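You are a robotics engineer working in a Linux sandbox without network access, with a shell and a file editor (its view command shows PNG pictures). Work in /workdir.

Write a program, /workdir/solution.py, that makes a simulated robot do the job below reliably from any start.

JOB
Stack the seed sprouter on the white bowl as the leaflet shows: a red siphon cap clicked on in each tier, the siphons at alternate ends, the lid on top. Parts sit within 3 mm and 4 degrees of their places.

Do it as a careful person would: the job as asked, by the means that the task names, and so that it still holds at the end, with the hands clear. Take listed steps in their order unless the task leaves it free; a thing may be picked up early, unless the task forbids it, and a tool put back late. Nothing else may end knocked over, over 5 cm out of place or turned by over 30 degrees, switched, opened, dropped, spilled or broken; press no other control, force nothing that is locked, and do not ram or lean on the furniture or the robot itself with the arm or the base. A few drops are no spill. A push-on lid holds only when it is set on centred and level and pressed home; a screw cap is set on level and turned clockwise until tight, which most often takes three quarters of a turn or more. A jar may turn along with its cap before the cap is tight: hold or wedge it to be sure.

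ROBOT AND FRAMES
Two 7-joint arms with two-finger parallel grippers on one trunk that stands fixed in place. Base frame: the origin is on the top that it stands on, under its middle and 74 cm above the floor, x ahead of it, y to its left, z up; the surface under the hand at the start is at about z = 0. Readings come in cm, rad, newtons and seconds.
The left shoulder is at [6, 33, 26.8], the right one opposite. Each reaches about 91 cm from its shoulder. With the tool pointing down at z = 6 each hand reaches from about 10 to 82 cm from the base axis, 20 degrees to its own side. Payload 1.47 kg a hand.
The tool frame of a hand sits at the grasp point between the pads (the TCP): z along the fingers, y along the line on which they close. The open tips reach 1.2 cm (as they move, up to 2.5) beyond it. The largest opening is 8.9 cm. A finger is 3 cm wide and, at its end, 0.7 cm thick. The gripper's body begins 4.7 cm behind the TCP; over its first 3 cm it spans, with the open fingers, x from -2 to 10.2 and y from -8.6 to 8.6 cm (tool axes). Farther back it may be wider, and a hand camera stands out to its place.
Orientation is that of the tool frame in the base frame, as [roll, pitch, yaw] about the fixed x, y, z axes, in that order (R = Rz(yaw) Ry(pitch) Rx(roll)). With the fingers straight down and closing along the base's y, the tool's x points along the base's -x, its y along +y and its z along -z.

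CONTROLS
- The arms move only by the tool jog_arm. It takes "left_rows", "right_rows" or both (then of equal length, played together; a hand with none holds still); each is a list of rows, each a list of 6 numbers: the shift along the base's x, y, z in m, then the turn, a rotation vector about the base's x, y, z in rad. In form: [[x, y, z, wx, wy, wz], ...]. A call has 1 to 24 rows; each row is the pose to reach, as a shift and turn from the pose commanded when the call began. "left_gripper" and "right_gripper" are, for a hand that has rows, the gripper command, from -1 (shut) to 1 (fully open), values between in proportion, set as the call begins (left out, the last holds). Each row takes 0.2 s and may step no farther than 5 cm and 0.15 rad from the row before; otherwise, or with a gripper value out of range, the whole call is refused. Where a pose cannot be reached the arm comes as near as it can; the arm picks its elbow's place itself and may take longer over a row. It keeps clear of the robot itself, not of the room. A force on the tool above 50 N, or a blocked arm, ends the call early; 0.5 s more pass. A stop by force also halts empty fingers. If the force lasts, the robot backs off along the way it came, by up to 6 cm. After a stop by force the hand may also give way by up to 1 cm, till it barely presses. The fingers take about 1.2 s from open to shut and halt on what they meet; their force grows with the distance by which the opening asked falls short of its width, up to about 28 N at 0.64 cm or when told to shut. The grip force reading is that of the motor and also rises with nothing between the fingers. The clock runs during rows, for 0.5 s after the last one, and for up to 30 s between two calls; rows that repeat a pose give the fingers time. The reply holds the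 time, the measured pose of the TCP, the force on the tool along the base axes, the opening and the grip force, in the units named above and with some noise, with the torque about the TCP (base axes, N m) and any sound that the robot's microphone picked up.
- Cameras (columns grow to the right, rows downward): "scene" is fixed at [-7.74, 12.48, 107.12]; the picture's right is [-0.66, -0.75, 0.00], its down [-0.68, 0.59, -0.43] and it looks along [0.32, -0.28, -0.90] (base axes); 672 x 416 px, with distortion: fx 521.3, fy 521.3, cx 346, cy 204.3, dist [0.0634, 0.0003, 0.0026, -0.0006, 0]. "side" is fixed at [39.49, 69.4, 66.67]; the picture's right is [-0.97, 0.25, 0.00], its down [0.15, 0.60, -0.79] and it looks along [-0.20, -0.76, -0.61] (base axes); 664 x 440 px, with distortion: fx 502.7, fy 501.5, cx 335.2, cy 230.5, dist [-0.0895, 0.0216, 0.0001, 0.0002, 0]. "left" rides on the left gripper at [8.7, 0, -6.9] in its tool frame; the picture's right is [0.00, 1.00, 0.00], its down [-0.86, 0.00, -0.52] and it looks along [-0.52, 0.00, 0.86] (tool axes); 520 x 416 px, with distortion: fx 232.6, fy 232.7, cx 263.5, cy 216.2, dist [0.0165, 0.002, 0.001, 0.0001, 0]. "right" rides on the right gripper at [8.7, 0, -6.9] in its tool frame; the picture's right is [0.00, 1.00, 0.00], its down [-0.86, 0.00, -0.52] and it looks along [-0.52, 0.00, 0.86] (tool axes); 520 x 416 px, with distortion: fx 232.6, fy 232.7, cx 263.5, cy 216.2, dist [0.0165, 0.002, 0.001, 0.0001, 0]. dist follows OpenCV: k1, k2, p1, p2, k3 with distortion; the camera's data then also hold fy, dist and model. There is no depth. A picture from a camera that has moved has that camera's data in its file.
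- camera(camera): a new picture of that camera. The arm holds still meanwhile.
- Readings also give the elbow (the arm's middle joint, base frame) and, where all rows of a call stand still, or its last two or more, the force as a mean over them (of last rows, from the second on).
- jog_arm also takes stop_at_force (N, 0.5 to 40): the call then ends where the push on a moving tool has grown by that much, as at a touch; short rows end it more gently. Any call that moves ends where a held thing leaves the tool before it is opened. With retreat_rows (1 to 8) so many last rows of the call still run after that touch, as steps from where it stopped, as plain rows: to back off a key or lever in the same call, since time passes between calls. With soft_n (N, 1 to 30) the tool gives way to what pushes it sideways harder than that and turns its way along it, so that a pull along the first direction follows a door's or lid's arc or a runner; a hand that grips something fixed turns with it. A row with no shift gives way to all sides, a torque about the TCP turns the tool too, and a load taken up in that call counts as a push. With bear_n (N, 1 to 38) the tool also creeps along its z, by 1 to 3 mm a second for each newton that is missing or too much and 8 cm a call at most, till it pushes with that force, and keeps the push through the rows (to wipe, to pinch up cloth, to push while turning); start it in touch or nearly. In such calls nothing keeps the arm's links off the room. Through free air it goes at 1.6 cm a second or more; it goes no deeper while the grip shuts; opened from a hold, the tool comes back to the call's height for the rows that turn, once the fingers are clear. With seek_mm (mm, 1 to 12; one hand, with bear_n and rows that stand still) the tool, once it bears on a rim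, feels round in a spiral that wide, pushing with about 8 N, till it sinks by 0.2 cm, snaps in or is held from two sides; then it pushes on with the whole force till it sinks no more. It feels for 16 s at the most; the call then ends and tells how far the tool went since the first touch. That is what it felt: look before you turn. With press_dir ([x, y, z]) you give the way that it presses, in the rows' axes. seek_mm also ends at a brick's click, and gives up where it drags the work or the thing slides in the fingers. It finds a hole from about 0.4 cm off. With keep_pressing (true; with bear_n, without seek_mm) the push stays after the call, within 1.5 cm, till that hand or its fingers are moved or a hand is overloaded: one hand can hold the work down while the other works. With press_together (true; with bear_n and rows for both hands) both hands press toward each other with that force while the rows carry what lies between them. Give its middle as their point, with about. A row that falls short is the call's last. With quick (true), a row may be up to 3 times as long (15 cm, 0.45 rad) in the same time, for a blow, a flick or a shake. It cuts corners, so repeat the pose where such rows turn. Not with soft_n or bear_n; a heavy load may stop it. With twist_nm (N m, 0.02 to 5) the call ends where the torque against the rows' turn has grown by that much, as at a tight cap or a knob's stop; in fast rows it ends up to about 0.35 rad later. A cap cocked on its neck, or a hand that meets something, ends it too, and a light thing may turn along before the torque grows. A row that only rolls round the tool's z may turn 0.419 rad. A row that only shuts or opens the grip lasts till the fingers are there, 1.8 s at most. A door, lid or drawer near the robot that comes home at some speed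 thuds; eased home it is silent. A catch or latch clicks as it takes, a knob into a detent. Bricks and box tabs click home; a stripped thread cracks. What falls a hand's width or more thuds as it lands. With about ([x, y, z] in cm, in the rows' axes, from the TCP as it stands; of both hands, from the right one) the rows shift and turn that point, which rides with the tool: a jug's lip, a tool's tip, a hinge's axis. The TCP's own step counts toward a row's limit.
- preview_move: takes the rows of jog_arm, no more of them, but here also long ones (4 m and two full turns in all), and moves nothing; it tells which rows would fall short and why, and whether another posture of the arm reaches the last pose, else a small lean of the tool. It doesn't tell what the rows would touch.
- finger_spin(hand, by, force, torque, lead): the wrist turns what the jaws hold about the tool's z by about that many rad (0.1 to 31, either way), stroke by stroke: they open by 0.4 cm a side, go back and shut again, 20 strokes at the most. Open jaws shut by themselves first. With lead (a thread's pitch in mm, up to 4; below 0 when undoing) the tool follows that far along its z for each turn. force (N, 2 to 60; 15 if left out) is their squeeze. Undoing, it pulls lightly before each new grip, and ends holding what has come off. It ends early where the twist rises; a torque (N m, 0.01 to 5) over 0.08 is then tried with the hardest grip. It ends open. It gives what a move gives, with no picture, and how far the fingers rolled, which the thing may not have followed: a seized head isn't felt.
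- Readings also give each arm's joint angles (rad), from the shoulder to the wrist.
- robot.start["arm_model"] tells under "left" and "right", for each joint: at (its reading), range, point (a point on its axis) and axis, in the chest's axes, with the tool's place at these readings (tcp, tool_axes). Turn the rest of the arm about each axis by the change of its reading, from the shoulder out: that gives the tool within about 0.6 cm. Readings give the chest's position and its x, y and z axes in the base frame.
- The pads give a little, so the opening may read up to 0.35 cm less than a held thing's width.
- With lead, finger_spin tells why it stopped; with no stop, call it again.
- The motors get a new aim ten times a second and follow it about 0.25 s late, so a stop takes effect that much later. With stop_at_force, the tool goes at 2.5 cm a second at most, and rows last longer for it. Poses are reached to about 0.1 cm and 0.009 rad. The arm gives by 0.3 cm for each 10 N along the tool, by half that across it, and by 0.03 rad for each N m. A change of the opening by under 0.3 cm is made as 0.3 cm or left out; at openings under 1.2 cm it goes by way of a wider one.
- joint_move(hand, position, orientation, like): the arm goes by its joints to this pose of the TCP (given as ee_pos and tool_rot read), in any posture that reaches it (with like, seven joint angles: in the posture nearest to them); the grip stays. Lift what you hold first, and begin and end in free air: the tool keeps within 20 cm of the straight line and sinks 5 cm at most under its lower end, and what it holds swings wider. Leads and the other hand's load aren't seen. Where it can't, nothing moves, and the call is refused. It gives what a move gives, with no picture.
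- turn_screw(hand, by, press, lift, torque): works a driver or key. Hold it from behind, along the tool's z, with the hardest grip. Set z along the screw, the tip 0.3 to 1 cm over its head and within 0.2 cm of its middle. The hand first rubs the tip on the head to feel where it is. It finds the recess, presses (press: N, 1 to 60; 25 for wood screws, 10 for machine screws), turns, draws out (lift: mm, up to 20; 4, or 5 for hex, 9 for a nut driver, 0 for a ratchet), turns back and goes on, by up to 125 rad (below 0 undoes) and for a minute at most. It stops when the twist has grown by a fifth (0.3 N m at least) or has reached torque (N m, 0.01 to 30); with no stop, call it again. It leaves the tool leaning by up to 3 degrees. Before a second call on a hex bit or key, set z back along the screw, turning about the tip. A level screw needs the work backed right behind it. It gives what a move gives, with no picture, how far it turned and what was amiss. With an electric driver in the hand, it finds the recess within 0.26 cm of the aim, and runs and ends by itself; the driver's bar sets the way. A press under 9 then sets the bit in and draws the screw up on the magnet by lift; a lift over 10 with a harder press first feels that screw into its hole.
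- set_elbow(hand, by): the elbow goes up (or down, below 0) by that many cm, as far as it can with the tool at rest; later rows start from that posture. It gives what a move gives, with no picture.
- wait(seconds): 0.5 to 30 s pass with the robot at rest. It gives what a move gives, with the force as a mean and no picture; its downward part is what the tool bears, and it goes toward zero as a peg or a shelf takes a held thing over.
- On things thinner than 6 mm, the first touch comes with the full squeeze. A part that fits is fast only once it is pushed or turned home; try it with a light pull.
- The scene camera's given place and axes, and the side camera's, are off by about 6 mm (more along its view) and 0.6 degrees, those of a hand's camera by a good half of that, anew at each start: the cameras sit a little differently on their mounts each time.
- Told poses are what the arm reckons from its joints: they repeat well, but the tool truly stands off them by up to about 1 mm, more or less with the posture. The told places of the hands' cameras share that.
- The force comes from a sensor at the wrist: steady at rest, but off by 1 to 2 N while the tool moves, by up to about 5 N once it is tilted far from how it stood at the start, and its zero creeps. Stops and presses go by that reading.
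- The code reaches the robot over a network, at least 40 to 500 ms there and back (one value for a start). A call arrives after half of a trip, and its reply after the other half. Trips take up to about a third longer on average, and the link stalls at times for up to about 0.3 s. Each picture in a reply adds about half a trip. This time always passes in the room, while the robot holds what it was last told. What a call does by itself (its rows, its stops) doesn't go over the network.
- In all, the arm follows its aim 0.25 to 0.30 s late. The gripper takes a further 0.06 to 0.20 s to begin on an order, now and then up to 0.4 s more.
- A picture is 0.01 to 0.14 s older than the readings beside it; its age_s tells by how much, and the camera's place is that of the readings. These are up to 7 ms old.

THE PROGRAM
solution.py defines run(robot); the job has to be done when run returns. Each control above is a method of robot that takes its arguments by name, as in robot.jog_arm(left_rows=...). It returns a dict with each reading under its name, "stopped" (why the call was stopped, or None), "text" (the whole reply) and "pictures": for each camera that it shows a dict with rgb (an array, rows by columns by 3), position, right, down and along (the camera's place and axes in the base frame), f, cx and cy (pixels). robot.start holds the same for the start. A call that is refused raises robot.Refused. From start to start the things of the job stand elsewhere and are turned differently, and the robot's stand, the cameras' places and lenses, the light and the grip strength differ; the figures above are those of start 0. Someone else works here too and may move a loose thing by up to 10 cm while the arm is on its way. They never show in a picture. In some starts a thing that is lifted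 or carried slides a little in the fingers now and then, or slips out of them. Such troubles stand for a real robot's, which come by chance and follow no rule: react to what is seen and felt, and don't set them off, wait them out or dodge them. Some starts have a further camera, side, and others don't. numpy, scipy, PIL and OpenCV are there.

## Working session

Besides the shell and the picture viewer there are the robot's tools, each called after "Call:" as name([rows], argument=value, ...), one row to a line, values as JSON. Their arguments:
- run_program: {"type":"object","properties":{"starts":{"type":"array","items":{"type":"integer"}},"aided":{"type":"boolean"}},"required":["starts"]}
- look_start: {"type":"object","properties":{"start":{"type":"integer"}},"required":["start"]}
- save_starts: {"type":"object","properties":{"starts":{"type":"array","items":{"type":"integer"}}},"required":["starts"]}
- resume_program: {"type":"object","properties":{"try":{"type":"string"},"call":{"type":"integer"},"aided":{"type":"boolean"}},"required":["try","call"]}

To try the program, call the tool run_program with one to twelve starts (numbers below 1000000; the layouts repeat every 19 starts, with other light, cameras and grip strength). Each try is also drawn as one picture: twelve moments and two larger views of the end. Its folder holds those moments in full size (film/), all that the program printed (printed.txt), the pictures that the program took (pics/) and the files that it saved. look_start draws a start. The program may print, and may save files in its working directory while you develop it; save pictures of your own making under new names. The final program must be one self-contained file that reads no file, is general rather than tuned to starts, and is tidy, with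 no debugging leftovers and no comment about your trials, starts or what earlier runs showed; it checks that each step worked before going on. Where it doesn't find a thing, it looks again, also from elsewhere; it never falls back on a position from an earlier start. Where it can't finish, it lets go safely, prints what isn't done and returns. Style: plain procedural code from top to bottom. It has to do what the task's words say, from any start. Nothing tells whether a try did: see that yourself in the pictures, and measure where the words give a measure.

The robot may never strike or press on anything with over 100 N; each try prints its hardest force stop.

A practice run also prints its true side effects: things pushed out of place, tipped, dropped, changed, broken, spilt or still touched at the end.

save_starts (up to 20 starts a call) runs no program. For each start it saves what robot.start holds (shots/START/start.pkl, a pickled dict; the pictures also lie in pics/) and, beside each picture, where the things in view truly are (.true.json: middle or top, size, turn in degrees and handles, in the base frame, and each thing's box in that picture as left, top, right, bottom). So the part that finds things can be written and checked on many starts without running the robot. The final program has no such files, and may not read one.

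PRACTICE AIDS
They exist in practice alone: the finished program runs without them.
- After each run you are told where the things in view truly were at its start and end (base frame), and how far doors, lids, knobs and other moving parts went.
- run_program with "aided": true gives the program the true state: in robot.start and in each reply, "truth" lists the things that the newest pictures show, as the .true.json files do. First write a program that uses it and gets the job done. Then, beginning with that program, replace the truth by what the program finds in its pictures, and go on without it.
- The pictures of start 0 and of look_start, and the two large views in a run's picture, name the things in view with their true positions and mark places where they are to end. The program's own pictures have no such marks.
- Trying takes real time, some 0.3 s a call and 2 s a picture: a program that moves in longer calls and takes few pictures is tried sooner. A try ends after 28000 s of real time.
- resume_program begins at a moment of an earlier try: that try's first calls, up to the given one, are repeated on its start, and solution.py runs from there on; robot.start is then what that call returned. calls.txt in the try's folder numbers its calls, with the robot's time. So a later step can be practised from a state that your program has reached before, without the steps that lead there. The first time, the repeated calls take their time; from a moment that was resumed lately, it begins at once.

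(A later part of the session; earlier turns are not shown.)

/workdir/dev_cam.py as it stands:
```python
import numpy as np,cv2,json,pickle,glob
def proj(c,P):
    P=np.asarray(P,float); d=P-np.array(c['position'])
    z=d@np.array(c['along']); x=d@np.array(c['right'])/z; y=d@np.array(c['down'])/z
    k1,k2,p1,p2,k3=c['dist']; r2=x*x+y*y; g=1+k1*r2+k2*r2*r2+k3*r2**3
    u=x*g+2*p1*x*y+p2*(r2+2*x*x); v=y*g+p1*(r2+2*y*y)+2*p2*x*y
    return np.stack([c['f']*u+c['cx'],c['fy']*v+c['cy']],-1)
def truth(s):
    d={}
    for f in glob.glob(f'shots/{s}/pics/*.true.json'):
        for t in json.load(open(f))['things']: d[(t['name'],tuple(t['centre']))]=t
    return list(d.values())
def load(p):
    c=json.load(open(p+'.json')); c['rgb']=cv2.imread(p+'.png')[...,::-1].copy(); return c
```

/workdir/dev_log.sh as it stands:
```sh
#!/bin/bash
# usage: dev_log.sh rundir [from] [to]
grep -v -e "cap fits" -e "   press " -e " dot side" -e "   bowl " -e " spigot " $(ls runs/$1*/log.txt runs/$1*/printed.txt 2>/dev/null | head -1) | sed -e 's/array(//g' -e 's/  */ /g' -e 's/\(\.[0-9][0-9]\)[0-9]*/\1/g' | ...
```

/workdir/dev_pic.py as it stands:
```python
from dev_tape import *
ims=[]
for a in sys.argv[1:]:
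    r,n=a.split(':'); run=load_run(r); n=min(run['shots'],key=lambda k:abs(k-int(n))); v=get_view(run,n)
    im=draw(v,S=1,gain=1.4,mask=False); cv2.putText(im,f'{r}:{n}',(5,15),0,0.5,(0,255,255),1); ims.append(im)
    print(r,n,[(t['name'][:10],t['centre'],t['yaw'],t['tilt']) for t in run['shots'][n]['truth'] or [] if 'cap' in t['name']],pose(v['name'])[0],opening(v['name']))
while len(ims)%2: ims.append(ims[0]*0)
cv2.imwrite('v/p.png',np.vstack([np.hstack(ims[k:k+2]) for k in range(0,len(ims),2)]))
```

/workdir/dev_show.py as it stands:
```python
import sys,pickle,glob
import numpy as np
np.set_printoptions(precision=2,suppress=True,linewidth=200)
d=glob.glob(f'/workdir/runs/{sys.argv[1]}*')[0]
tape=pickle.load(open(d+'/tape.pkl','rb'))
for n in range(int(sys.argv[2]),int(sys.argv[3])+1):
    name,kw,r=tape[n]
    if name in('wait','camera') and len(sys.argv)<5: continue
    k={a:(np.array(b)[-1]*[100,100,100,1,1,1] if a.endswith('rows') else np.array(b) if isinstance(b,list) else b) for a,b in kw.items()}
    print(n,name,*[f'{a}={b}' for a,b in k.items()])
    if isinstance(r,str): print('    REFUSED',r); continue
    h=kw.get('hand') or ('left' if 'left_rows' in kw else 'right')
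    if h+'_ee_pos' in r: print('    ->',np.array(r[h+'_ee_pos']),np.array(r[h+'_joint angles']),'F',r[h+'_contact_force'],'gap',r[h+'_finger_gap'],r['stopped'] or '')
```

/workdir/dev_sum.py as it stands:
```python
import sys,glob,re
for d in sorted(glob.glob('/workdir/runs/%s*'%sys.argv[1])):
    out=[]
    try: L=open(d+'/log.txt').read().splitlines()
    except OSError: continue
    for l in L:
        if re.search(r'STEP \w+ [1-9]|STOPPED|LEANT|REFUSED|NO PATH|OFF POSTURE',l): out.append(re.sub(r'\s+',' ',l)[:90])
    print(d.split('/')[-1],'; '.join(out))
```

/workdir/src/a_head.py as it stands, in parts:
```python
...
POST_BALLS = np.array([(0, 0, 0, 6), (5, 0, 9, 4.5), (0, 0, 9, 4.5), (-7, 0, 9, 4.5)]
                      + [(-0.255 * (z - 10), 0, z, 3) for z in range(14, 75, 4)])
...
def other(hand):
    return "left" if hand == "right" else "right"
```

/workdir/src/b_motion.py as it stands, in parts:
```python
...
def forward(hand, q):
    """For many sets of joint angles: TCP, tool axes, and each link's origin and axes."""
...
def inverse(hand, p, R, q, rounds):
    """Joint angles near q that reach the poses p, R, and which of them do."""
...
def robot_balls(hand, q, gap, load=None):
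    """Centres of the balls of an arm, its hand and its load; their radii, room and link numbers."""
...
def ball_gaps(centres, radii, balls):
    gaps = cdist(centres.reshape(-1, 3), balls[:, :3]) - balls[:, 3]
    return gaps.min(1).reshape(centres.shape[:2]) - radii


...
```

```bash
cd /workdir && python dev_sum.py 030 | cut -c1-220; W=200 ./dev_log.sh 030_start142 | tail -n 150
```

```text
030_start142 [323 449s] STEP fit_siphon 1 level 2; [367 506s] STEP fit_siphon 2 level 2; [395 538s] STEP fit_siphon 3 level 2; [441 601s] STEP fit_siphon 4 level 2; [460 624s] STEP fit_siphon 5 level 2; [479 646s] STEP f
030_start147 [450 804s] STEP close_lid 1 level 3
030_start148 [466 677s] STEP fit_siphon 1 level 3
030_start149 [71 111s] OFF POSTURE right [ 1.29 0.04 -0.4 2.3 0.02 0.81 2.79] [ 0.95 0.04 -0.05 2.29 -0; [382 566s] OFF POSTURE right [-0.04 0.01 0.06 2.43 0.55 1.05 -2.43] [-0.64 0.02 0.67 2.43 
030_start150 [363 477s] LEANT the left forearm leant on something, up to 44 N; [364 479s] LEANT the left forearm leant on something, up to 7 N; [365 480s] LEANT the left forearm leant on something, up to 6 N; [385 502s] 
030_start151 
030_start152 [67 106s] STOPPED jog_arm stopped in row 5 (left hand): the held thing left the tool; the ; [80 124s] STEP stack_tier 1 level 0; [260 381s] REFUSED left [1.09 0.77 0.21 1.44 0.48 0.97 0.98] [0.9 0.76 0.44 1.
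030_start153 [76 114s] OFF POSTURE right [ 0.96 0.03 0.09 2.32 -0. 0.8 0.04] [ 0.61 0.03 0.44 2.32 -0.0
030_start154 [23 31s] STEP get_ready 1 level 0; [266 363s] STEP fit_siphon 1 level 2; [467 649s] STEP fit_siphon 1 level 3; [505 700s] STEP fit_siphon 2 level 3
030_start155 [147 252s] STOPPED joint_move stopped (right hand): the held thing left the tool; the comm; [168 285s] STEP fit_siphon 1 level 1; [213 364s] STEP fit_siphon 2 level 1; [501 837s] STEP fit_siphon 1 level 3
030_start156 
030_start157 
[87 124s] STEP fit_siphon 0 level 1
[93 132s] cap [ 29.75 -19.94 1.59] [ 0.76 -0.64 0. ] found 0.79 0.05 
[96 135s] cap [ 29.78 -19.92 1.62] [ 0.77 -0.64 0. ] found 0.81 0.04 
[96 135s] end 1.0 facing 0.57 ratio 0.87
[99 140s] cap [ 29.81 -19.91 1.68] [ 0.78 -0.63 0. ] found 0.94 0.03 
[99 140s] end 1.0 facing 0.58 ratio 0.91
[99 140s] end -1.0 facing 0.55 ratio 0.86
[99 140s] cap plan ('right', 2.56, -30, [-0.7 , -0. , 2.45]), [-0.5 , -0. , -0.87]), [-0.61, 0.34, 0.59, 2.33, 0.43, 1.41, -2.7 ]))
[104 148s] cap from hover [-0.03 0.01 -0.01] found 0.88 
[109 157s] lowered [ 0.02 0.03 -0.02] [-1.1 1.6 -1.4] False
[110 159s] shut 1.67 [-1.1 1.6 -1.4] [-0.68 -0. 2.44]
[116 170s] lowered [-0.03 0.02 0.73] [ 0. -0.5 1.1] True
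[116 170s] set down 0.13 1.67
[128 186s] cap [ 39.87 -22.8 1.94] [0. 0. 1.] found 0.91 0.05 
[128 186s] end 1.0 facing 1.0 ratio 1.17
[128 186s] end 1.0 facing 0.81 ratio 1.16
[128 186s] cap plan ('right', 0.88, None, [0. , 0. , 2.3]), [ 0., 0., -1.]), [ 0.29, -0.16, -0. , 2.64, -0. , 0.67, 0.03]))
[132 190s] cap from hover [-0.05 0.03 -0.02] found 0.9 
[137 199s] lowered [ 0.05 0.04 -0.02] [-0.5 0.1 -0.3] False
[138 200s] shut 1.67 [-0.1 0.2 -0.1] [-0.06 0. 2.29]
[143 207s] stack [33.03 -4.76 8.16] -53.86 shift [ 0.02 0.02 -0.01] found 1.0 0.02 tilt 0.03 
[147 210s] cap in hand [-0.03 0.01 -0.02] found 1.0 
[153 219s] lowered [0.02 0.01 0.52] [-0.2 0. 0.7] True
[153 219s] cap touch [0.02 0.01 0.12] [-0.2 0. 0.7]
[159 226s] stack [33.03 -4.75 8.18] -53.76 shift [0. 0.01 0.01] found 1.0 0.02 tilt 0.18 
[159 226s] cap in tier [ 4.76 0. -1.8 ] 3.2
[165 235s] lowered [0.02 0.04 0.67] [-0.3 -0.2 0.3] True
[171 240s] HEARD ['heard: snap'] snap
[177 250s] stack [33.05 -4.77 8.21] -53.77 shift [ 0.01 -0.01 0.03] found 0.94 0.02 tilt 0.03 
[177 250s] cap in tier [ 4.83 0.01 -1.8 ] 2.66
[177 250s] STEP stack_tier 0 level 1
[182 260s] tier [36.58 12.49 4.87] -2.24 tilt 0.11 shift [-0.22 -0.21 -0.03] found 0.99 0.03 
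[182 260s] grip ('left', 0.68, [2. , 4.86, 0.45]), [ 0.67, -0.01, -0. , 2.42, -0. , 0.73, -2.51]))
[186 264s] tier [36.56 12.52 4.88] -2.18 tilt 0.41 shift [-0.01 0.03 0.01] found 0.96 0.03 
[191 273s] lowered [ 0. -0. 0.06] [-0.7 0.2 0.3] False
[192 275s] shut 0.27 [-1. 0.1 1.1] [2. 4.86 0.5 ]
[198 284s] stack [33.04 -4.77 8.16] -53.63 shift [-0.01 -0.01 -0.05] found 1.0 0.04 tilt 0.06 
[204 290s] in hand [1.96 4.88 0.51] shift [-0.04 0.02 0.01] turn [-0.05 0.17 0.2 ] found 0.94 0.09 
[209 296s] lowered [ 0.02 -0.05 0.4 ] [-1. 0.2 0.5] True
[209 296s] nest 0.0 [-0.04, -0.18, -0.01]
[212 299s] pull [-0.05 -0.05] [ 0.01 -0.05 0.01] [-0.8 0.1 0. ]
[218 306s] on stack tier [-0.06 -0.01 -0.01] yaw 0.02 tilt 0.34 found 1.0 0.03 
[218 306s] STEP fit_siphon 0 level 2
[224 313s] cap [ 30.17 -28.54 1.77] [-0.4 -0.91 0. ] found 0.9 0.05 
[227 316s] cap [ 30.16 -28.55 1.77] [-0.42 -0.91 0. ] found 0.91 0.04 
[227 316s] end -1.0 facing 0.57 ratio 1.14
[227 316s] cap plan ('right', 3.6, 60, [-0.1 , -0. , 2.65]), [ 0.87, -0. , -0.5 ]), [ 0.56, -0.17, -0.08, 2.64, -0.36, 1.13, -0.42]))
[234 329s] cap from hover [ 0.02 0.05 -0.05] found 0.94 
[239 338s] lowered [-0.02 -0.01 -0.02] [-0.1 -0.9 0.6] False
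[240 339s] shut 1.67 [ 0. -1. 0.6] [-0.11 0. 2.62]
[248 352s] lowered [-0. -0.03 0.71] [-1.3 1.7 -0.9] True
[248 352s] set down 0.11 1.67
[261 368s] cap [ 39.96 -22.85 1.96] [0. 0. 1.] found 0.9 0.06 
[261 368s] end 1.0 facing 1.0 ratio 1.21
[261 368s] end 1.0 facing 0.81 ratio 1.16
[261 368s] cap plan ('right', 0.88, None, [0. , 0. , 2.3]), [ 0., 0., -1.]), [ 0.29, -0.16, 0. , 2.63, -0. , 0.67, 0.03]))
[265 372s] cap from hover [-0.02 0.04 -0.02] found 0.98 
[270 381s] lowered [0.01 0.03 0.01] [-0.1 -0.1 0. ] False
[271 382s] shut 1.67 [ 0. -0.1 -0.1] [-0.03 0. 2.32]
[277 390s] stack [33.06 -4.84 11.52] 126.41 shift [-0.03 -0.02 -0.02] found 1.0 0.02 tilt 0.06 
[283 396s] cap in hand [-0.03 0. -0.02] found 1.0 
[289 404s] lowered [0.04 0.05 0.55] [-0.3 -0.3 0.4] True
[289 404s] cap touch [0.04 0.05 0.15] [-0.3 -0.3 0.4]
[295 413s] stack [33.05 -4.72 11.56] 126.3 shift [-0.01 0.12 0.04] found 1.0 0.02 tilt 0.22 
[295 413s] cap in tier [ 4.79 0.02 -1.8 ] 2.65
[301 422s] lowered [ 0.01 -0. 0.68] [-0.4 -0.2 0.3] True
[309 429s] HEARD ['heard: snap'] snap
[315 440s] stack [33.07 -4.72 11.58] 126.19 shift [0.02 0. 0.01] found 0.94 0.02 tilt 0.04 
[315 440s] cap in tier [ 4.28 0.01 -1.8 ] 0.56
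[317 441s] stack [33.07 -4.72 11.58] 126.15 shift [ 0. -0. 0.] found 0.94 0.02 tilt 0.03 
[317 441s] cap in tier [ 4.27 0.03 -1.8 ] 0.58
[323 449s] survey ('lid', [ 37.6, -40.5, 1.8]), 0.97) ('tier', [45.6, 27.1, 4.9]), 0.91) ('tier', [ 37.6, -40.1, 4.9]), 0.66) ('tier', [33.6, -2.5, 4.9]), 0.43) ('tier', [54. , 8.7, 4.9]), 0.39) ('tie
[323 449s] STEP fit_siphon 1 level 2
[330 457s] cap [30.25 -0.87 9.45] [0. 0. 1.] found 0.99 0.05 
[330 457s] end 1.0 facing 1.0 ratio 1.32
[330 457s] end 1.0 facing 0.82 ratio 1.26
[330 457s] cap plan ('right', 1.27, None, [0. , 0. , 2.3]), [ 0., 0., -1.]), [ 0.92, -0.11, 0. , 2.41, 0. , 0.84, -1.17]))
[334 463s] cap from hover [-0.06 -0.01 -0.01] found 0.75 
[336 467s] lowered [0.08 0.03 0.06] [-0.1 -0.1 -0.2] False
[337 469s] shut 1.67 [ 0. -0.1 -0.1] [ 0.03 -0. 2.36]
[343 475s] stack [33.76 -4.45 11.57] 125.95 shift [ 0.68 0.26 -0.01] found 0.47 0.1 tilt 0.01 
[352 490s] stack [32.78 -3.49 11.58] 125.9 shift [-0.29 1.23 -0. ] found 0.14 1.01 tilt 0.0 
[355 493s] stack [32.08 -4.08 11.57] 125.84 shift [-1. 0.63 -0.01] found 0.36 0.11 tilt 0.03 
[358 496s] stack [33.92 -5.52 11.57] 125.57 shift [ 0.84 -0.81 -0.01] found 0.37 0.11 tilt 0.03 
[361 498s] stack [33.07 -4.72 11.58] 126.15 shift [0. 0. 0.] found 0.0 1.42 tilt 0.0 
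[367 506s] survey ('lid', [ 37.6, -40.5, 1.8]), 0.89) ('tier', [45.6, 27.1, 4.9]), 0.91) ('tier', [ 40.4, -27.3, 4.9]), 0.84) ('tier', [ 37.6, -40.1, 4.9]), 0.5) ('tier', [33.6, -2.5, 4.9]), 0.43) ('t
[367 506s] STEP fit_siphon 2 level 2
[377 517s] cap [35.85 -8.67 6.01] [0. 0. 1.] found 0.95 0.06 
[377 517s] end 1.0 facing 1.0 ratio 1.3
[377 517s] end 1.0 facing 0.86 ratio 1.28
[377 517s] cap plan None
[380 521s] stack [34.4 -5.24 11.57] 125.71 shift [ 1.33 -0.53 -0.01] found 0.39 0.11 tilt 0.0 
[383 524s] stack [33.45 -5.9 11.57] 126.3 shift [ 0.38 -1.18 -0.01] found 0.39 0.11 tilt 0.01 
[386 528s] stack [32.65 -3.64 11.57] 125.96 shift [-0.42 1.07 -0.01] found 0.37 0.11 tilt 0.03 
[389 531s] stack [33.07 -4.72 11.58] 126.15 shift [0. 0. 0.] found 0.0 1.42 tilt 0.0 
[395 538s] survey ('lid', [ 37.6, -40.5, 1.8]), 0.9) ('tier', [45.6, 27.1, 4.9]), 0.91) ('tier', [ 40.4, -26.9, 4.9]), 0.84) ('tier', [ 37.6, -40.1, 4.9]), 0.51) ('tier', [33.6, -2.5, 4.9]), 0.43) ('t
[395 538s] STEP fit_siphon 3 level 2
[399 544s] stack [33.01 -3.34 11.57] 125.8 shift [-0.06 1.38 -0.01] found 0.4 0.11 tilt 0.03 
[402 547s] stack [33.46 -5.87 11.57] 126.24 shift [ 0.38 -1.16 -0.01] found 0.39 0.11 tilt 0.01 
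[405 550s] stack [32.65 -3.68 11.57] 125.94 shift [-0.42 1.04 -0.01] found 0.39 0.11 tilt 0.03 
[408 553s] stack [33.07 -4.72 11.58] 126.15 shift [0. 0. 0.] found 0.0 1.42 tilt 0.0 
[441 601s] survey ('lid', [ 37.6, -40.5, 1.8]), 0.9) ('tier', [45.6, 27.1, 4.9]), 0.89) ('tier', [ 40.4, -27.3, 4.9]), 0.84) ('tier', [ 37.2, -40.9, 4.9]), 0.45) ('tier', [34.4, -5.7, 4.9]), 0.41) ('t
[441 601s] STEP fit_siphon 4 level 2
[445 607s] stack [34.36 -5.23 11.57] 125.81 shift [ 1.28 -0.51 -0.01] found 0.39 0.11 tilt 0.01 
[448 610s] stack [33.47 -5.91 11.57] 126.31 shift [ 0.4 -1.19 -0.01] found 0.39 0.11 tilt 0.02 
[451 613s] stack [32.64 -3.66 11.57] 125.71 shift [-0.43 1.06 -0.01] found 0.36 0.11 tilt 0.02 
[454 616s] stack [33.07 -4.72 11.58] 126.15 shift [0. 0. 0.] found 0.0 1.42 tilt 0.0 
[460 624s] survey ('lid', [ 37.6, -40.5, 1.8]), 0.9) ('tier', [45.6, 27.1, 4.9]), 0.91) ('tier', [ 40.4, -27.3, 4.9]), 0.84) ('tier', [ 37.6, -40.5, 4.9]), 0.5) ('tier', [33.6, -2.5, 4.9]), 0.43) ('ti
[460 624s] STEP fit_siphon 5 level 2
[464 629s] stack [34.36 -5.23 11.57] 125.79 shift [ 1.29 -0.51 -0.01] found 0.4 0.11 tilt 0.01 
[467 632s] stack [33.45 -5.89 11.57] 126.29 shift [ 0.38 -1.18 -0.01] found 0.38 0.11 tilt 0.01 
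[470 636s] stack [32.65 -3.69 11.57] 125.74 shift [-0.42 1.03 -0.01] found 0.37 0.11 tilt 0.02 
[473 638s] stack [33.07 -4.72 11.58] 126.15 shift [0. 0. 0.] found 0.0 1.42 tilt 0.0 
[479 646s] survey ('lid', [ 37.6, -40.5, 1.8]), 0.89) ('tier', [45.6, 27.1, 4.9]), 0.91) ('tier', [ 40.4, -27.3, 4.9]), 0.84) ('tier', [ 37.6, -40.1, 4.9]), 0.51) ('tier', [33.6, -2.5, 4.9]), 0.43) ('
[479 646s] STEP fit_siphon 6 level 2
[483 651s] stack [34.33 -5.23 11.57] 125.76 shift [ 1.26 -0.52 -0.01] found 0.38 0.11 tilt 0.01 
[486 654s] stack [33.45 -5.87 11.57] 126.35 shift [ 0.37 -1.15 -0.01] found 0.39 0.11 tilt 0.02 
[489 658s] stack [32.65 -3.68 11.57] 125.86 shift [-0.42 1.04 -0.01] found 0.37 0.11 tilt 0.02 
[492 660s] stack [33.07 -4.72 11.58] 126.15 shift [0. 0. 0.] found 0.0 1.42 tilt 0.0 
[498 668s] survey ('lid', [ 37.6, -40.5, 1.8]), 0.9) ('tier', [45.6, 27.1, 4.9]), 0.91) ('tier', [ 40.4, -27.3, 4.9]), 0.84) ('tier', [ 37.6, -40.1, 4.9]), 0.5) ('tier', [33.6, -2.5, 4.9]), 0.43) ('ti
[498 668s] STEP fit_siphon 7 level 2
[502 673s] stack [34.37 -5.22 11.57] 125.69 shift [ 1.3 -0.5 -0.01] found 0.39 0.11 tilt 0.0 
[505 676s] stack [33.46 -5.9 11.57] 126.37 shift [ 0.39 -1.18 -0.01] found 0.39 0.11 tilt 0.02 
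[508 680s] stack [32.66 -3.67 11.57] 125.78 shift [-0.41 1.04 -0.01] found 0.38 0.11 tilt 0.02 
[511 682s] stack [33.07 -4.72 11.58] 126.15 shift [0. 0. 0.] found 0.0 1.42 tilt 0.0 
[544 733s] survey ('lid', [ 37.6, -40.5, 1.8]), 0.9) ('tier', [45.6, 27.1, 4.9]), 0.89) ('tier', [ 40.4, -27.3, 4.9]), 0.84) ('tier', [ 37.6, -40.5, 4.9]), 0.45) ('tier', [34.4, -5.7, 4.9]), 0.41) ('t
[544 733s] STEP fit_siphon 8 level 2
[548 738s] stack [34.34 -5.21 11.57] 125.82 shift [ 1.27 -0.49 -0.01] found 0.4 0.11 tilt 0.0 
[551 741s] stack [33.46 -5.9 11.57] 126.32 shift [ 0.39 -1.18 -0.01] found 0.39 0.11 tilt 0.01 
[554 744s] stack [32.67 -3.68 11.57] 125.78 shift [-0.4 1.03 -0.01] found 0.37 0.11 tilt 0.02 
[557 747s] stack [33.07 -4.72 11.58] 126.15 shift [0. 0. 0.] found 0.0 1.42 tilt 0.0 
[563 755s] survey ('lid', [ 37.6, -40.5, 1.8]), 0.89) ('tier', [45.6, 27.1, 4.9]), 0.91) ('tier', [ 40.4, -27.3, 4.9]), 0.84) ('tier', [ 37.6, -40.1, 4.9]), 0.5) ('tier', [33.6, -2.5, 4.9]), 0.43) ('t
[563 755s] STEP fit_siphon 9 level 2
[567 760s] stack [34.35 -5.21 11.57] 125.87 shift [ 1.28 -0.49 -0.01] found 0.41 0.11 tilt 0.01 
[570 763s] stack [33.48 -5.89 11.57] 126.32 shift [ 0.41 -1.18 -0.01] found 0.38 0.11 tilt 0.02 
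[573 767s] stack [32.65 -3.68 11.57] 126.02 shift [-0.42 1.03 -0.01] found 0.39 0.11 tilt 0.02 
[576 769s] stack [33.07 -4.72 11.58] 126.15 shift [0. 0. 0.] found 0.0 1.42 tilt 0.0 
[582 777s] survey ('lid', [ 37.6, -40.5, 1.8]), 0.9) ('tier', [45.6, 27.1, 4.9]), 0.91) ('tier', [ 40.4, -27.3, 4.9]), 0.84) ('tier', [ 37.6, -40.1, 4.9]), 0.51) ('tier', [33.6, -2.5, 4.9]), 0.43) ('t
[582 777s] STEP fit_siphon 10 level 2
[586 782s] stack [34.37 -5.24 11.57] 125.7 shift [ 1.3 -0.52 -0.01] found 0.4 0.11 tilt 0.0 
[589 785s] stack [33.46 -5.9 11.57] 126.25 shift [ 0.39 -1.18 -0.01] found 0.38 0.11 tilt 0.01 
[592 789s] stack [32.66 -3.69 11.57] 125.69 shift [-0.41 1.03 -0.01] found 0.37 0.11 tilt 0.02 
[595 792s] stack [33.07 -4.72 11.58] 126.15 shift [0. 0. 0.] found 0.0 1.42 tilt 0.0 
[601 799s] survey ('lid', [ 37.6, -40.5, 1.8]), 0.9) ('tier', [45.6, 27.1, 4.9]), 0.91) ('tier', [ 40.4, -26.9, 4.9]), 0.84) ('tier', [ 37.6, -40.1, 4.9]), 0.51) ('tier', [33.6, -2.5, 4.9]), 0.43) ('t
[601 799s] STEP fit_siphon 11 level 2
[605 805s] stack [34.37 -5.21 11.57] 125.8 shift [ 1.29 -0.49 -0.01] found 0.41 0.11 tilt 0.0 
[608 808s] stack [33.45 -5.93 11.57] 126.23 shift [ 0.38 -1.21 -0.01] found 0.39 0.11 tilt 0.02 
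[611 811s] stack [32.65 -3.67 11.57] 125.97 shift [-0.42 1.04 -0.01] found 0.38 0.11 tilt 0.02 
[614 814s] stack [33.07 -4.72 11.58] 126.15 shift [0. 0. 0.] found 0.0 1.42 tilt 0.0 
[647 863s] survey ('lid', [ 37.6, -40.5, 1.8]), 0.9) ('tier', [45.6, 27.1, 4.9]), 0.89) ('tier', [ 40.4, -27.3, 4.9]), 0.85) ('tier', [ 37.6, -40.5, 4.9]), 0.45) ('tier', [34.4, -5.7, 4.9]), 0.41) ('t
```

```bash
cd /workdir && W=220 ./dev_log.sh 030_start150 330 400; python dev_show.py 030_start150 355 370 | cut -c1-300
```

```text
[331 436s] stack [34.22 2.1 11.47] 34.67 shift [ 0.06 0. -0.03] found 1.0 0.04 tilt 0.02 
[337 442s] in hand [1.94 4.88 0.45] shift [-0.03 0.02 0.04] turn [-0.1 -0.08 0.04] found 0.92 0.08 
[341 448s] lowered [ 0. -0.02 0.43] [0.1 0.2 0.4] True
[341 448s] nest 0.03 [-0.07, 0.07, -0.02]
[342 449s] pull [-0.1 -0.05] [-0.07 -0.01 0.03] [0.2 0.1 0. ]
[348 455s] on stack tier [ 0.13 -0.01 0.03] yaw 0.2 tilt 0.35 found 1.0 0.04 
[348 455s] STEP fit_siphon 0 level 3
[355 467s] cap [ 15. -27.18 0.89] [0.99 0.1 0. ] found 0.94 0.06 
[355 467s] end 1.0 facing 0.51 ratio 0.26
[355 467s] cap plan ('left', 10.96, -30, [ 0.65, -0. , 2.15]), [-0.87, -0. , 0.5 ]), [1.03, 0.72, 0.28, 1.48, 0.37, 1.1 , 1.17]))
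[359 473s] cap from hover [-0.08 -0.06 -0. ] found 0.89 
[363 477s] LEANT the left forearm leant on something, up to 44 N
[363 479s] lowered [ 0.07 -0.04 5.85] [ 0.4 0.1 -0.2] True
[364 479s] LEANT the left forearm leant on something, up to 7 N
[365 480s] LEANT the left forearm leant on something, up to 6 N
[370 487s] stack [34. 1.87 14.9 ] -145.18 shift [-0.11 -0.16 0. ] found 1.0 0.02 tilt 0.01 
[373 489s] stack [34.04 1.9 14.91] -145.23 shift [0.04 0.03 0.01] found 0.99 0.03 tilt 0.03 
[376 492s] stack [34.02 1.9 14.92] -145.19 shift [-0.02 -0. 0.01] found 0.95 0.03 tilt 0.03 
[379 495s] stack [34.01 1.95 14.92] -145.05 shift [-0.02 0.05 -0. ] found 1.0 0.04 tilt 0.01 
[385 502s] survey ('lid', [ 35.6, -32.5, 1.8]), 0.98) ('tier', [ 36. , -32.1, 4.9]), 0.56) ('tier', [36.8, 3.5, 4.9]), 0.44) ('tier', [ 6. , -32.5, 4.9]), 0.4) ('tier', [ 52. , -11.3, 4.9]), 0.39) ('tier', [51.2, 20.7, 4
[385 502s] STEP fit_siphon 1 level 3
[394 515s] cap [ 14.98 -27.14 1. ] [-0.99 -0.11 0. ] found 0.85 0.05 
[398 524s] cap [ 15. -27.15 1.02] [-0.99 -0.1 0. ] found 0.88 0.04 
[398 524s] end -1.0 facing 0.53 ratio 0.26
[398 524s] cap plan ('left', 16.96, -30, [0.65, 0. , 2.15]), [-0.87, -0. , 0.5 ]), [1.03, 0.72, 0.28, 1.49, 0.37, 1.1 , 1.17]))
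356 joint_move hand=left position=[ 15.51 -27.12   9.59] like=[1.03 0.72 0.28 1.48 0.37 1.1  1.17] orientation=[3.14 0.52 0.1 ]
    -> [ 15.51 -27.11   9.56] [1.03 0.72 0.29 1.49 0.37 1.1  1.17] F [-0.1, 0.3, -0.1] gap 8.88 
357 jog_arm left_rows=[0. 0. 0. 0. 0. 0.] left_gripper=-0.2808988764044944
    -> [ 15.53 -27.14   9.55] [1.03 0.72 0.29 1.48 0.36 1.1  1.17] F [0.3, -0.1, 0.1] gap 3.19 
360 jog_arm left_rows=[-0.11 -0.04  0.    0.   -0.   -0.01]
    -> [ 15.42 -27.14   9.56] [1.03 0.72 0.29 1.48 0.36 1.1  1.17] F [0.2, 0.0, 0.1] gap 3.19 
361 jog_arm left_rows=[ 0.01 -0.04 -0.01  0.   -0.   -0.  ]
    -> [ 15.43 -27.13   9.57] [0.95 0.74 0.39 1.48 0.28 1.09 1.21] F [0.2, 0.3, -0.3] gap 3.19 
362 jog_arm left_rows=[-0.   -0.05 -0.02 -0.   -0.    0.  ]
    -> [ 15.51 -27.24   9.52] [ 0.47  1.17  1.21  1.46 -0.57  1.17  1.7 ] F [0.1, 0.0, -0.1] gap 3.19 
363 jog_arm left_rows=[-0.08  0.06 -5.25 -0.    0.   -0.  ] stop_at_force=4.5
    -> [ 15.5  -27.22   8.92] [ 0.42  1.61  1.68  1.42 -1.15  1.48  1.93] F [0.4, 0.1, -0.2] gap 3.19 stopped in row 4 (left hand): the arm was blocked (forearm on something outside); the commanded pose is now the measured one
364 jog_arm left_rows=[0.  0.  0.1 0.  0.  0. ]
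    -> [ 15.55 -27.24   8.88] [ 0.42  1.61  1.68  1.42 -1.15  1.48  1.93] F [0.3, 0.0, 0.1] gap 3.19 
365 joint_move hand=left position=[ 25.94 -24.84  10.94] like=[ 0.39  1.21  1.35  1.37 -0.92  1.41  1.71] orientation=[-3.13  0.25  0.06]
    -> [ 25.97 -24.84  11.02] [ 0.4   1.15  1.28  1.38 -0.85  1.37  1.68] F [0.3, -0.4, -0.2] gap 3.19 
366 joint_move hand=left position=[ 23.28 -32.68  30.1 ] like=[ 0.93  0.47  0.62  1.44 -0.74  1.02  1.85] orientation=[ 2.75 -0.36  0.16]
    -> [ 23.33 -32.65  29.98] [ 0.93  0.47  0.62  1.44 -0.73  1.02  1.84] F [0.0, -0.1, 0.3] gap 3.19 
367 joint_move hand=left position=[32.18 -1.31 22.53] like=[ 1.18  0.11 -0.03  1.94 -0.43  1.44  2.33] orientation=[ 3.14 -0.54  1.05]
    -> [32.13 -1.3  22.53] [ 1.19  0.11 -0.04  1.94 -0.43  1.44  2.33] F [-0.3, 0.1, 0.1] gap 3.19 
368 jog_arm left_rows=[0. 0. 0. 0. 0. 0.] left_gripper=1.0
    -> [32.12 -1.31 22.54] [ 1.19  0.11 -0.04  1.94 -0.43  1.44  2.33] F [-0.2, 0.0, 0.3] gap 8.88 
```

```bash
cd /workdir && W=220 ./dev_log.sh 030_start150 398 440; python dev_show.py 030_start150 398 416 | cut -c1-260; cat dev_drift.py | head -40
```

```text
[398 524s] cap [ 15. -27.15 1.02] [-0.99 -0.1 0. ] found 0.88 0.04 
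[398 524s] end -1.0 facing 0.53 ratio 0.26
[398 524s] cap plan ('left', 16.96, -30, [0.65, 0. , 2.15]), [-0.87, -0. , 0.5 ]), [1.03, 0.72, 0.28, 1.49, 0.37, 1.1 , 1.17]))
[402 530s] cap from hover [ 0.01 -0.06 -0.02] found 0.86 
[407 539s] lowered [-0.03 0.04 0.02] [ 0.1 -0.3 -0.1] False
[408 540s] shut 1.68 [ 0.1 -0.4 -0.1] [0.68 0. 2.16]
[414 550s] lowered [ 0.03 -0.03 0.8 ] [-0.1 0.3 0.5] True
[414 550s] set down 0.2 1.68
[426 565s] cap [ 32.46 -17.58 1.74] [-0.86 0.51 0. ] found 0.91 0.05 
[429 569s] cap [ 32.49 -17.59 1.74] [ 0.86 -0.51 0. ] found 0.9 0.03 
[429 569s] end 1.0 facing 0.58 ratio 0.25
[429 569s] cap plan ('right', 3.27, 60, [-0.1 , -0. , 2.65]), [ 0.87, -0. , -0.5 ]), [ 0.66, -0.38, 0.18, 2.9 , -0.78, 0.66, -1.14]))
[437 582s] cap from hover [ 0.06 0.01 -0.01] found 0.96 
399 joint_move hand=left position=[ 15.51 -27.09   9.59] like=[1.03 0.72 0.28 1.49 0.37 1.1  1.17] orientation=[3.14 0.52 0.1 ]
    -> [ 15.48 -27.12   9.59] [1.02 0.72 0.3  1.49 0.35 1.09 1.18] F [-0.1, -0.2, 0.2] gap 8.88 
400 jog_arm left_rows=[0. 0. 0. 0. 0. 0.] left_gripper=-0.2808988764044944
    -> [ 15.46 -27.06   9.58] [1.02 0.72 0.3  1.49 0.35 1.1  1.18] F [-0.1, -0.5, 0.1] gap 3.25 
403 jog_arm left_rows=[ 0.04 -0.09  0.   -0.   -0.   -0.  ]
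    -> [ 15.58 -27.17   9.55] [1.02 0.72 0.3  1.48 0.35 1.1  1.18] F [0.1, -0.4, 0.0] gap 3.25 
404 jog_arm left_rows=[-0.07  0.02  0.03 -0.   -0.   -0.  ]
    -> [ 15.44 -27.16   9.57] [1.02 0.72 0.3  1.49 0.35 1.1  1.18] F [0.4, -0.1, -0.1] gap 3.25 
405 jog_arm left_rows=[ 0.07  0.01  0.01 -0.   -0.   -0.  ]
    -> [ 15.58 -27.15   9.57] [1.02 0.72 0.3  1.48 0.35 1.1  1.18] F [0.3, -0.2, 0.0] gap 3.25 
406 jog_arm left_rows=[-0.07 -0.   -5.19 -0.   -0.   -0.  ] stop_at_force=4.5
    -> [ 15.52 -27.14   4.4 ] [1.02 0.81 0.3  1.5  0.35 1.01 1.14] F [0.3, -0.1, -0.1] gap 3.25 
407 jog_arm left_rows=[-0.01 -0.01 -1.22 -0.   -0.   -0.  ] stop_at_force=3.5
    -> [ 15.48 -27.11   3.2 ] [1.03 0.83 0.3  1.5  0.35 0.99 1.13] F [0.1, -0.3, -0.1] gap 3.25 
408 jog_arm left_rows=[0. 0. 0. 0. 0. 0.] left_gripper=-1.0
    -> [ 15.49 -27.12   3.2 ] [1.03 0.83 0.3  1.5  0.35 0.99 1.13] F [0.1, -0.4, -0.1] gap 1.68 
409 jog_arm left_rows=[0. 0. 1. 0. 0. 0.]
    -> [ 15.49 -27.16   4.23] [1.03 0.81 0.3  1.5  0.35 1.   1.14] F [0.0, 0.0, 0.1] gap 1.68 
410 jog_arm left_rows=[0.   0.   3.08 0.   0.   0.  ]
    -> [ 15.44 -27.15   7.24] [1.02 0.76 0.3  1.5  0.35 1.06 1.16] F [0.3, -0.2, 0.0] gap 1.68 
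411 joint_move hand=left position=[ 24.08 -22.55   8.77] like=[0.97 0.79 0.2  1.33 0.26 1.34 0.81] orientation=[ 3.12  0.5  -0.23]
    -> [ 24.17 -22.49   8.78] [0.96 0.79 0.2  1.33 0.26 1.34 0.81] F [0.1, -0.3, 0.3] gap 1.68 
412 joint_move hand=left position=[ 32.79 -17.96   7.31] like=[0.94 0.97 0.09 1.02 0.16 1.62 0.45] orientation=[ 3.14  0.52 -0.52]
    -> [ 32.75 -17.98   7.41] [0.93 0.96 0.11 1.03 0.15 1.61 0.46] F [-0.2, 0.1, -0.1] gap 1.68 
413 jog_arm left_rows=[ 0.04  0.02 -2.89  0.   -0.   -0.  ] stop_at_force=4.0
    -> [ 32.76 -18.01   4.42] [0.94 1.02 0.1  1.03 0.15 1.57 0.46] F [0.1, -0.3, -0.1] gap 1.68 
414 jog_arm left_rows=[ 0.03  0.05 -1.1  -0.01 -0.   -0.  ] stop_at_force=3.0
    -> [ 32.82 -17.99   4.12] [0.93 1.02 0.1  1.02 0.15 1.57 0.45] F [-0.1, 0.3, 0.5] gap 1.68 stopped in row 7 (left hand): the force on the tool changed by as much as was asked; the commanded pose now lies on the row's line, as far along as the tool got
415 jog_arm left_rows=[0.   0.   0.05 0.   0.   0.  ]
    -> [ 32.8  -17.96   4.2 ] [0.93 1.02 0.11 1.03 0.14 1.56 0.45] F [0.4, 0.1, 0.3] gap 1.68 
416 jog_arm left_rows=[0. 0. 0. 0. 0. 0.] left_gripper=-0.3977528089887641
    -> [ 32.81 -17.97   4.19] [0.93 1.02 0.11 1.03 0.14 1.56 0.45] F [-0.2, -0.3, 0.3] gap 2.72 
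import sys,glob,pickle,numpy as np
np.set_printoptions(precision=2,suppress=True,linewidth=200)
for d in sorted(sum([glob.glob('/workdir/runs/%s*'%a) for a in sys.argv[1:]],[])):
    try: tape=pickle.load(open(d+'/tape.pkl','rb'))
    except OSError: continue
    last={}
    hist={}
    for n,(name,kw,r) in enumerate(tape):
        if isinstance(r,str) or not r.get('truth'): continue
        t=r['truth']; b=[x for x in t if x['name']=='drip bowl']
        if not b: continue
        b=b[0]; a=np.radians(b['yaw']); R=np.array([[np.cos(a),-np.sin(a)],[np.sin(a),np.cos(a)]])
        for x in t:
            if x['name'] in('sprouting tier','sprouter lid'):
                o=(np.array(x['centre'])-b['centre'])
                if np.hypot(*o[:2])<1 and x['tilt']<3:
                    for k,z in enumerate((3.8,7.2,10.6,13.5)):
                        if abs(o[2]-z)<0.2: hist.setdefault(k,[]).append((n,o[:2]@R,(x['yaw']-b['yaw']+90)%180-90))
    print(d.split('/')[-1].ljust(12),' | '.join('%s->%s %.1f'%(h[0][1],h[-1][1],h[-1][2]) for k,h in sorted(hist.items())))
```

View /workdir/runs/030_start150/film.png

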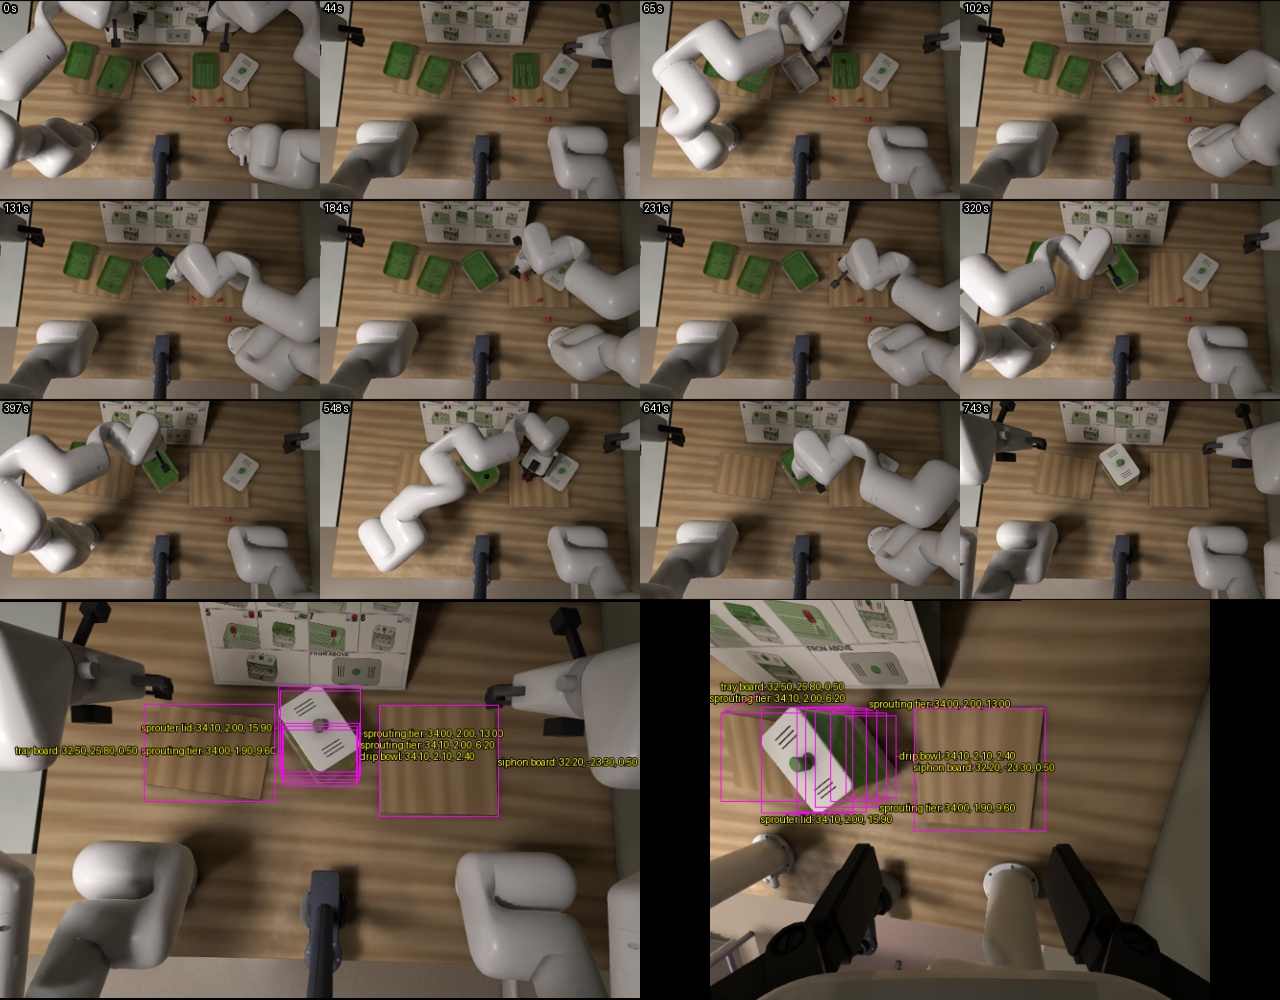

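```bash
cd /workdir && cat dev_env.py | head -30; cat > dev_swing.py <<'EOF'
import sys,glob,pickle,numpy as np
from dev_env import *
np.set_printoptions(precision=2,suppress=True,linewidth=220)
tot=0
for d in sorted(sum([glob.glob('/workdir/runs/%s*'%a) for a in sys.argv[1:]],[])):
    try: tape=pickle.load(open(d+'/tape.pkl','rb'))
    except OSError: continue
    read={}
    for n,(name,kw,r) in enumerate(tape):
        if isinstance(r,str): continue
        if name=='jog_arm':
            hand='left' if 'left_rows' in kw else 'right'
            q0=np.array(read[hand+'_joint angles']); q1=np.array(r[hand+'_joint angles'])
            p,R=forward(hand,q1)[:2]
            q,good=inverse(hand,p,R,q0[None],30)
            e=np.linalg.norm(forward(hand,q)[2][0,3]-forward(hand,q1)[2][0,3])
            tot+=1
            if e>1.5:
                c,rad,room,links=robot_balls(hand,q0,read[hand+'_finger_gap'])
                o,orad=robot_balls(other(hand),np.array(read[other(hand)+'_joint angles']),8.9)[:2]
                mv=links>=1
                g1=ball_gaps(c[:,mv],rad[mv],np.c_[o[0],orad])[0]; g2=ball_gaps(c[:,mv],rad[mv],POST_BALLS)[0]
                own=np.linalg.norm(c[0][links<=1][:,None]-c[0][links>=4][None],axis=2)-rad[links<=1][:,None]-rad[links>=4][None]
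                print(d.split('/')[-1],n,hand,'elbow %.1f'%e,'p',p[0],'q0',q0,'dq',q1-q[0],'other %.1f l%d post %.1f l%d own %.1f'%(g1.min(),links[mv][g1.argmin()],g2.min(),links[mv][g2.argmin()],own.min()))
        read.update(r)
print(tot)
EOF
python dev_swing.py 025 026 027 028 030 | cut -c1-250
```

```text
import sys,pickle,time,glob,json
import numpy as np
from dev_cam import truth
np.set_printoptions(precision=2,suppress=True,linewidth=200,legacy="1.25")
def log(*a): print(*a)
def off_truth(i): return ''
for f in sorted(glob.glob('/workdir/src/[a-z]_*.py')): exec(compile(open(f).read(),f,'exec'))
def true_thing(t):
    c=np.array(t['centre'],float); R=turn('z',t['yaw']); n=t['name']
    if n=='drip bowl': return thing('bowl',c+UP*2.4,R)
    if n=='sprouting tier': return thing('tier',c+UP*2,R)
    if n=='sprouter lid': return thing('lid',c-UP*0.55,R)
    if n=='siphon cap': return thing('cap',c,R@turn('y',t['tilt']))
    if 'leaflet' in n:
        R=turn('z',t['yaw']+90); return thing('leaflet',c*[1,1,0]-R[:,0]*9.65,R)
    return thing(n,c,R)
def set_truth(ts):
    T=[true_thing(t) for t in ts]; g=lambda k:[t for t in T if t['kind']==k]
    b=g('siphon board')[0]['p']
    state.update(bowl=g('bowl')[0],level=0,tiers=g('tier'),caps=g('cap'),lid=g('lid')[0],leaflet=g('leaflet')[0],front=b[0]+37.3,side=b[1]-35,load={'left':None,'right':None})
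def setup(s):
    st=pickle.load(open(f'/workdir/shots/{s}/start.pkl','rb')); state['read']=dict(st); set_truth(truth(s)); return st
026_start112 343 left elbow 7.6 p [ 15.47 -27.11   8.53] q0 [1.03 0.72 0.29 1.49 0.36 1.1  1.17] dq [ 0.47  0.02 -0.64 -0.04  0.43  0.17 -0.22] other 3.7 l7 post 16.5 l1 own 22.7
030_start150 362 left elbow 14.0 p [ 15.44 -27.24   9.5 ] q0 [0.95 0.74 0.39 1.48 0.28 1.09 1.21] dq [-0.49  0.43  0.82 -0.02 -0.85  0.08  0.49] other 3.6 l7 post 16.6 l1 own 22.7
030_start150 363 left elbow 10.6 p [ 15.39 -27.23   8.91] q0 [ 0.47  1.17  1.21  1.46 -0.57  1.17  1.7 ] dq [-0.05  0.44  0.47 -0.05 -0.57  0.33  0.23] other 3.6 l7 post 19.1 l1 own 22.7
14733
```

```bash
cd /workdir && grep -l LEANT runs/0[12]*/log.txt runs/03*/log.txt | head -20; python dev_pic.py 030_start142:315 030_start142:317 030_start142:295 030_start142:177
```

```text
runs/019_start11/log.txt
runs/019_start8/log.txt
runs/030_start150/log.txt
030_start142 315 [] [35.01 -8.06 19.2 ] 8.87
030_start142 317 [] [35.01 -8.06 19.2 ] 8.87
030_start142 295 [] [34.67 -6.96 19.65] 8.87
030_start142 177 [] [34.95 -8.09 15.86] 8.87
```

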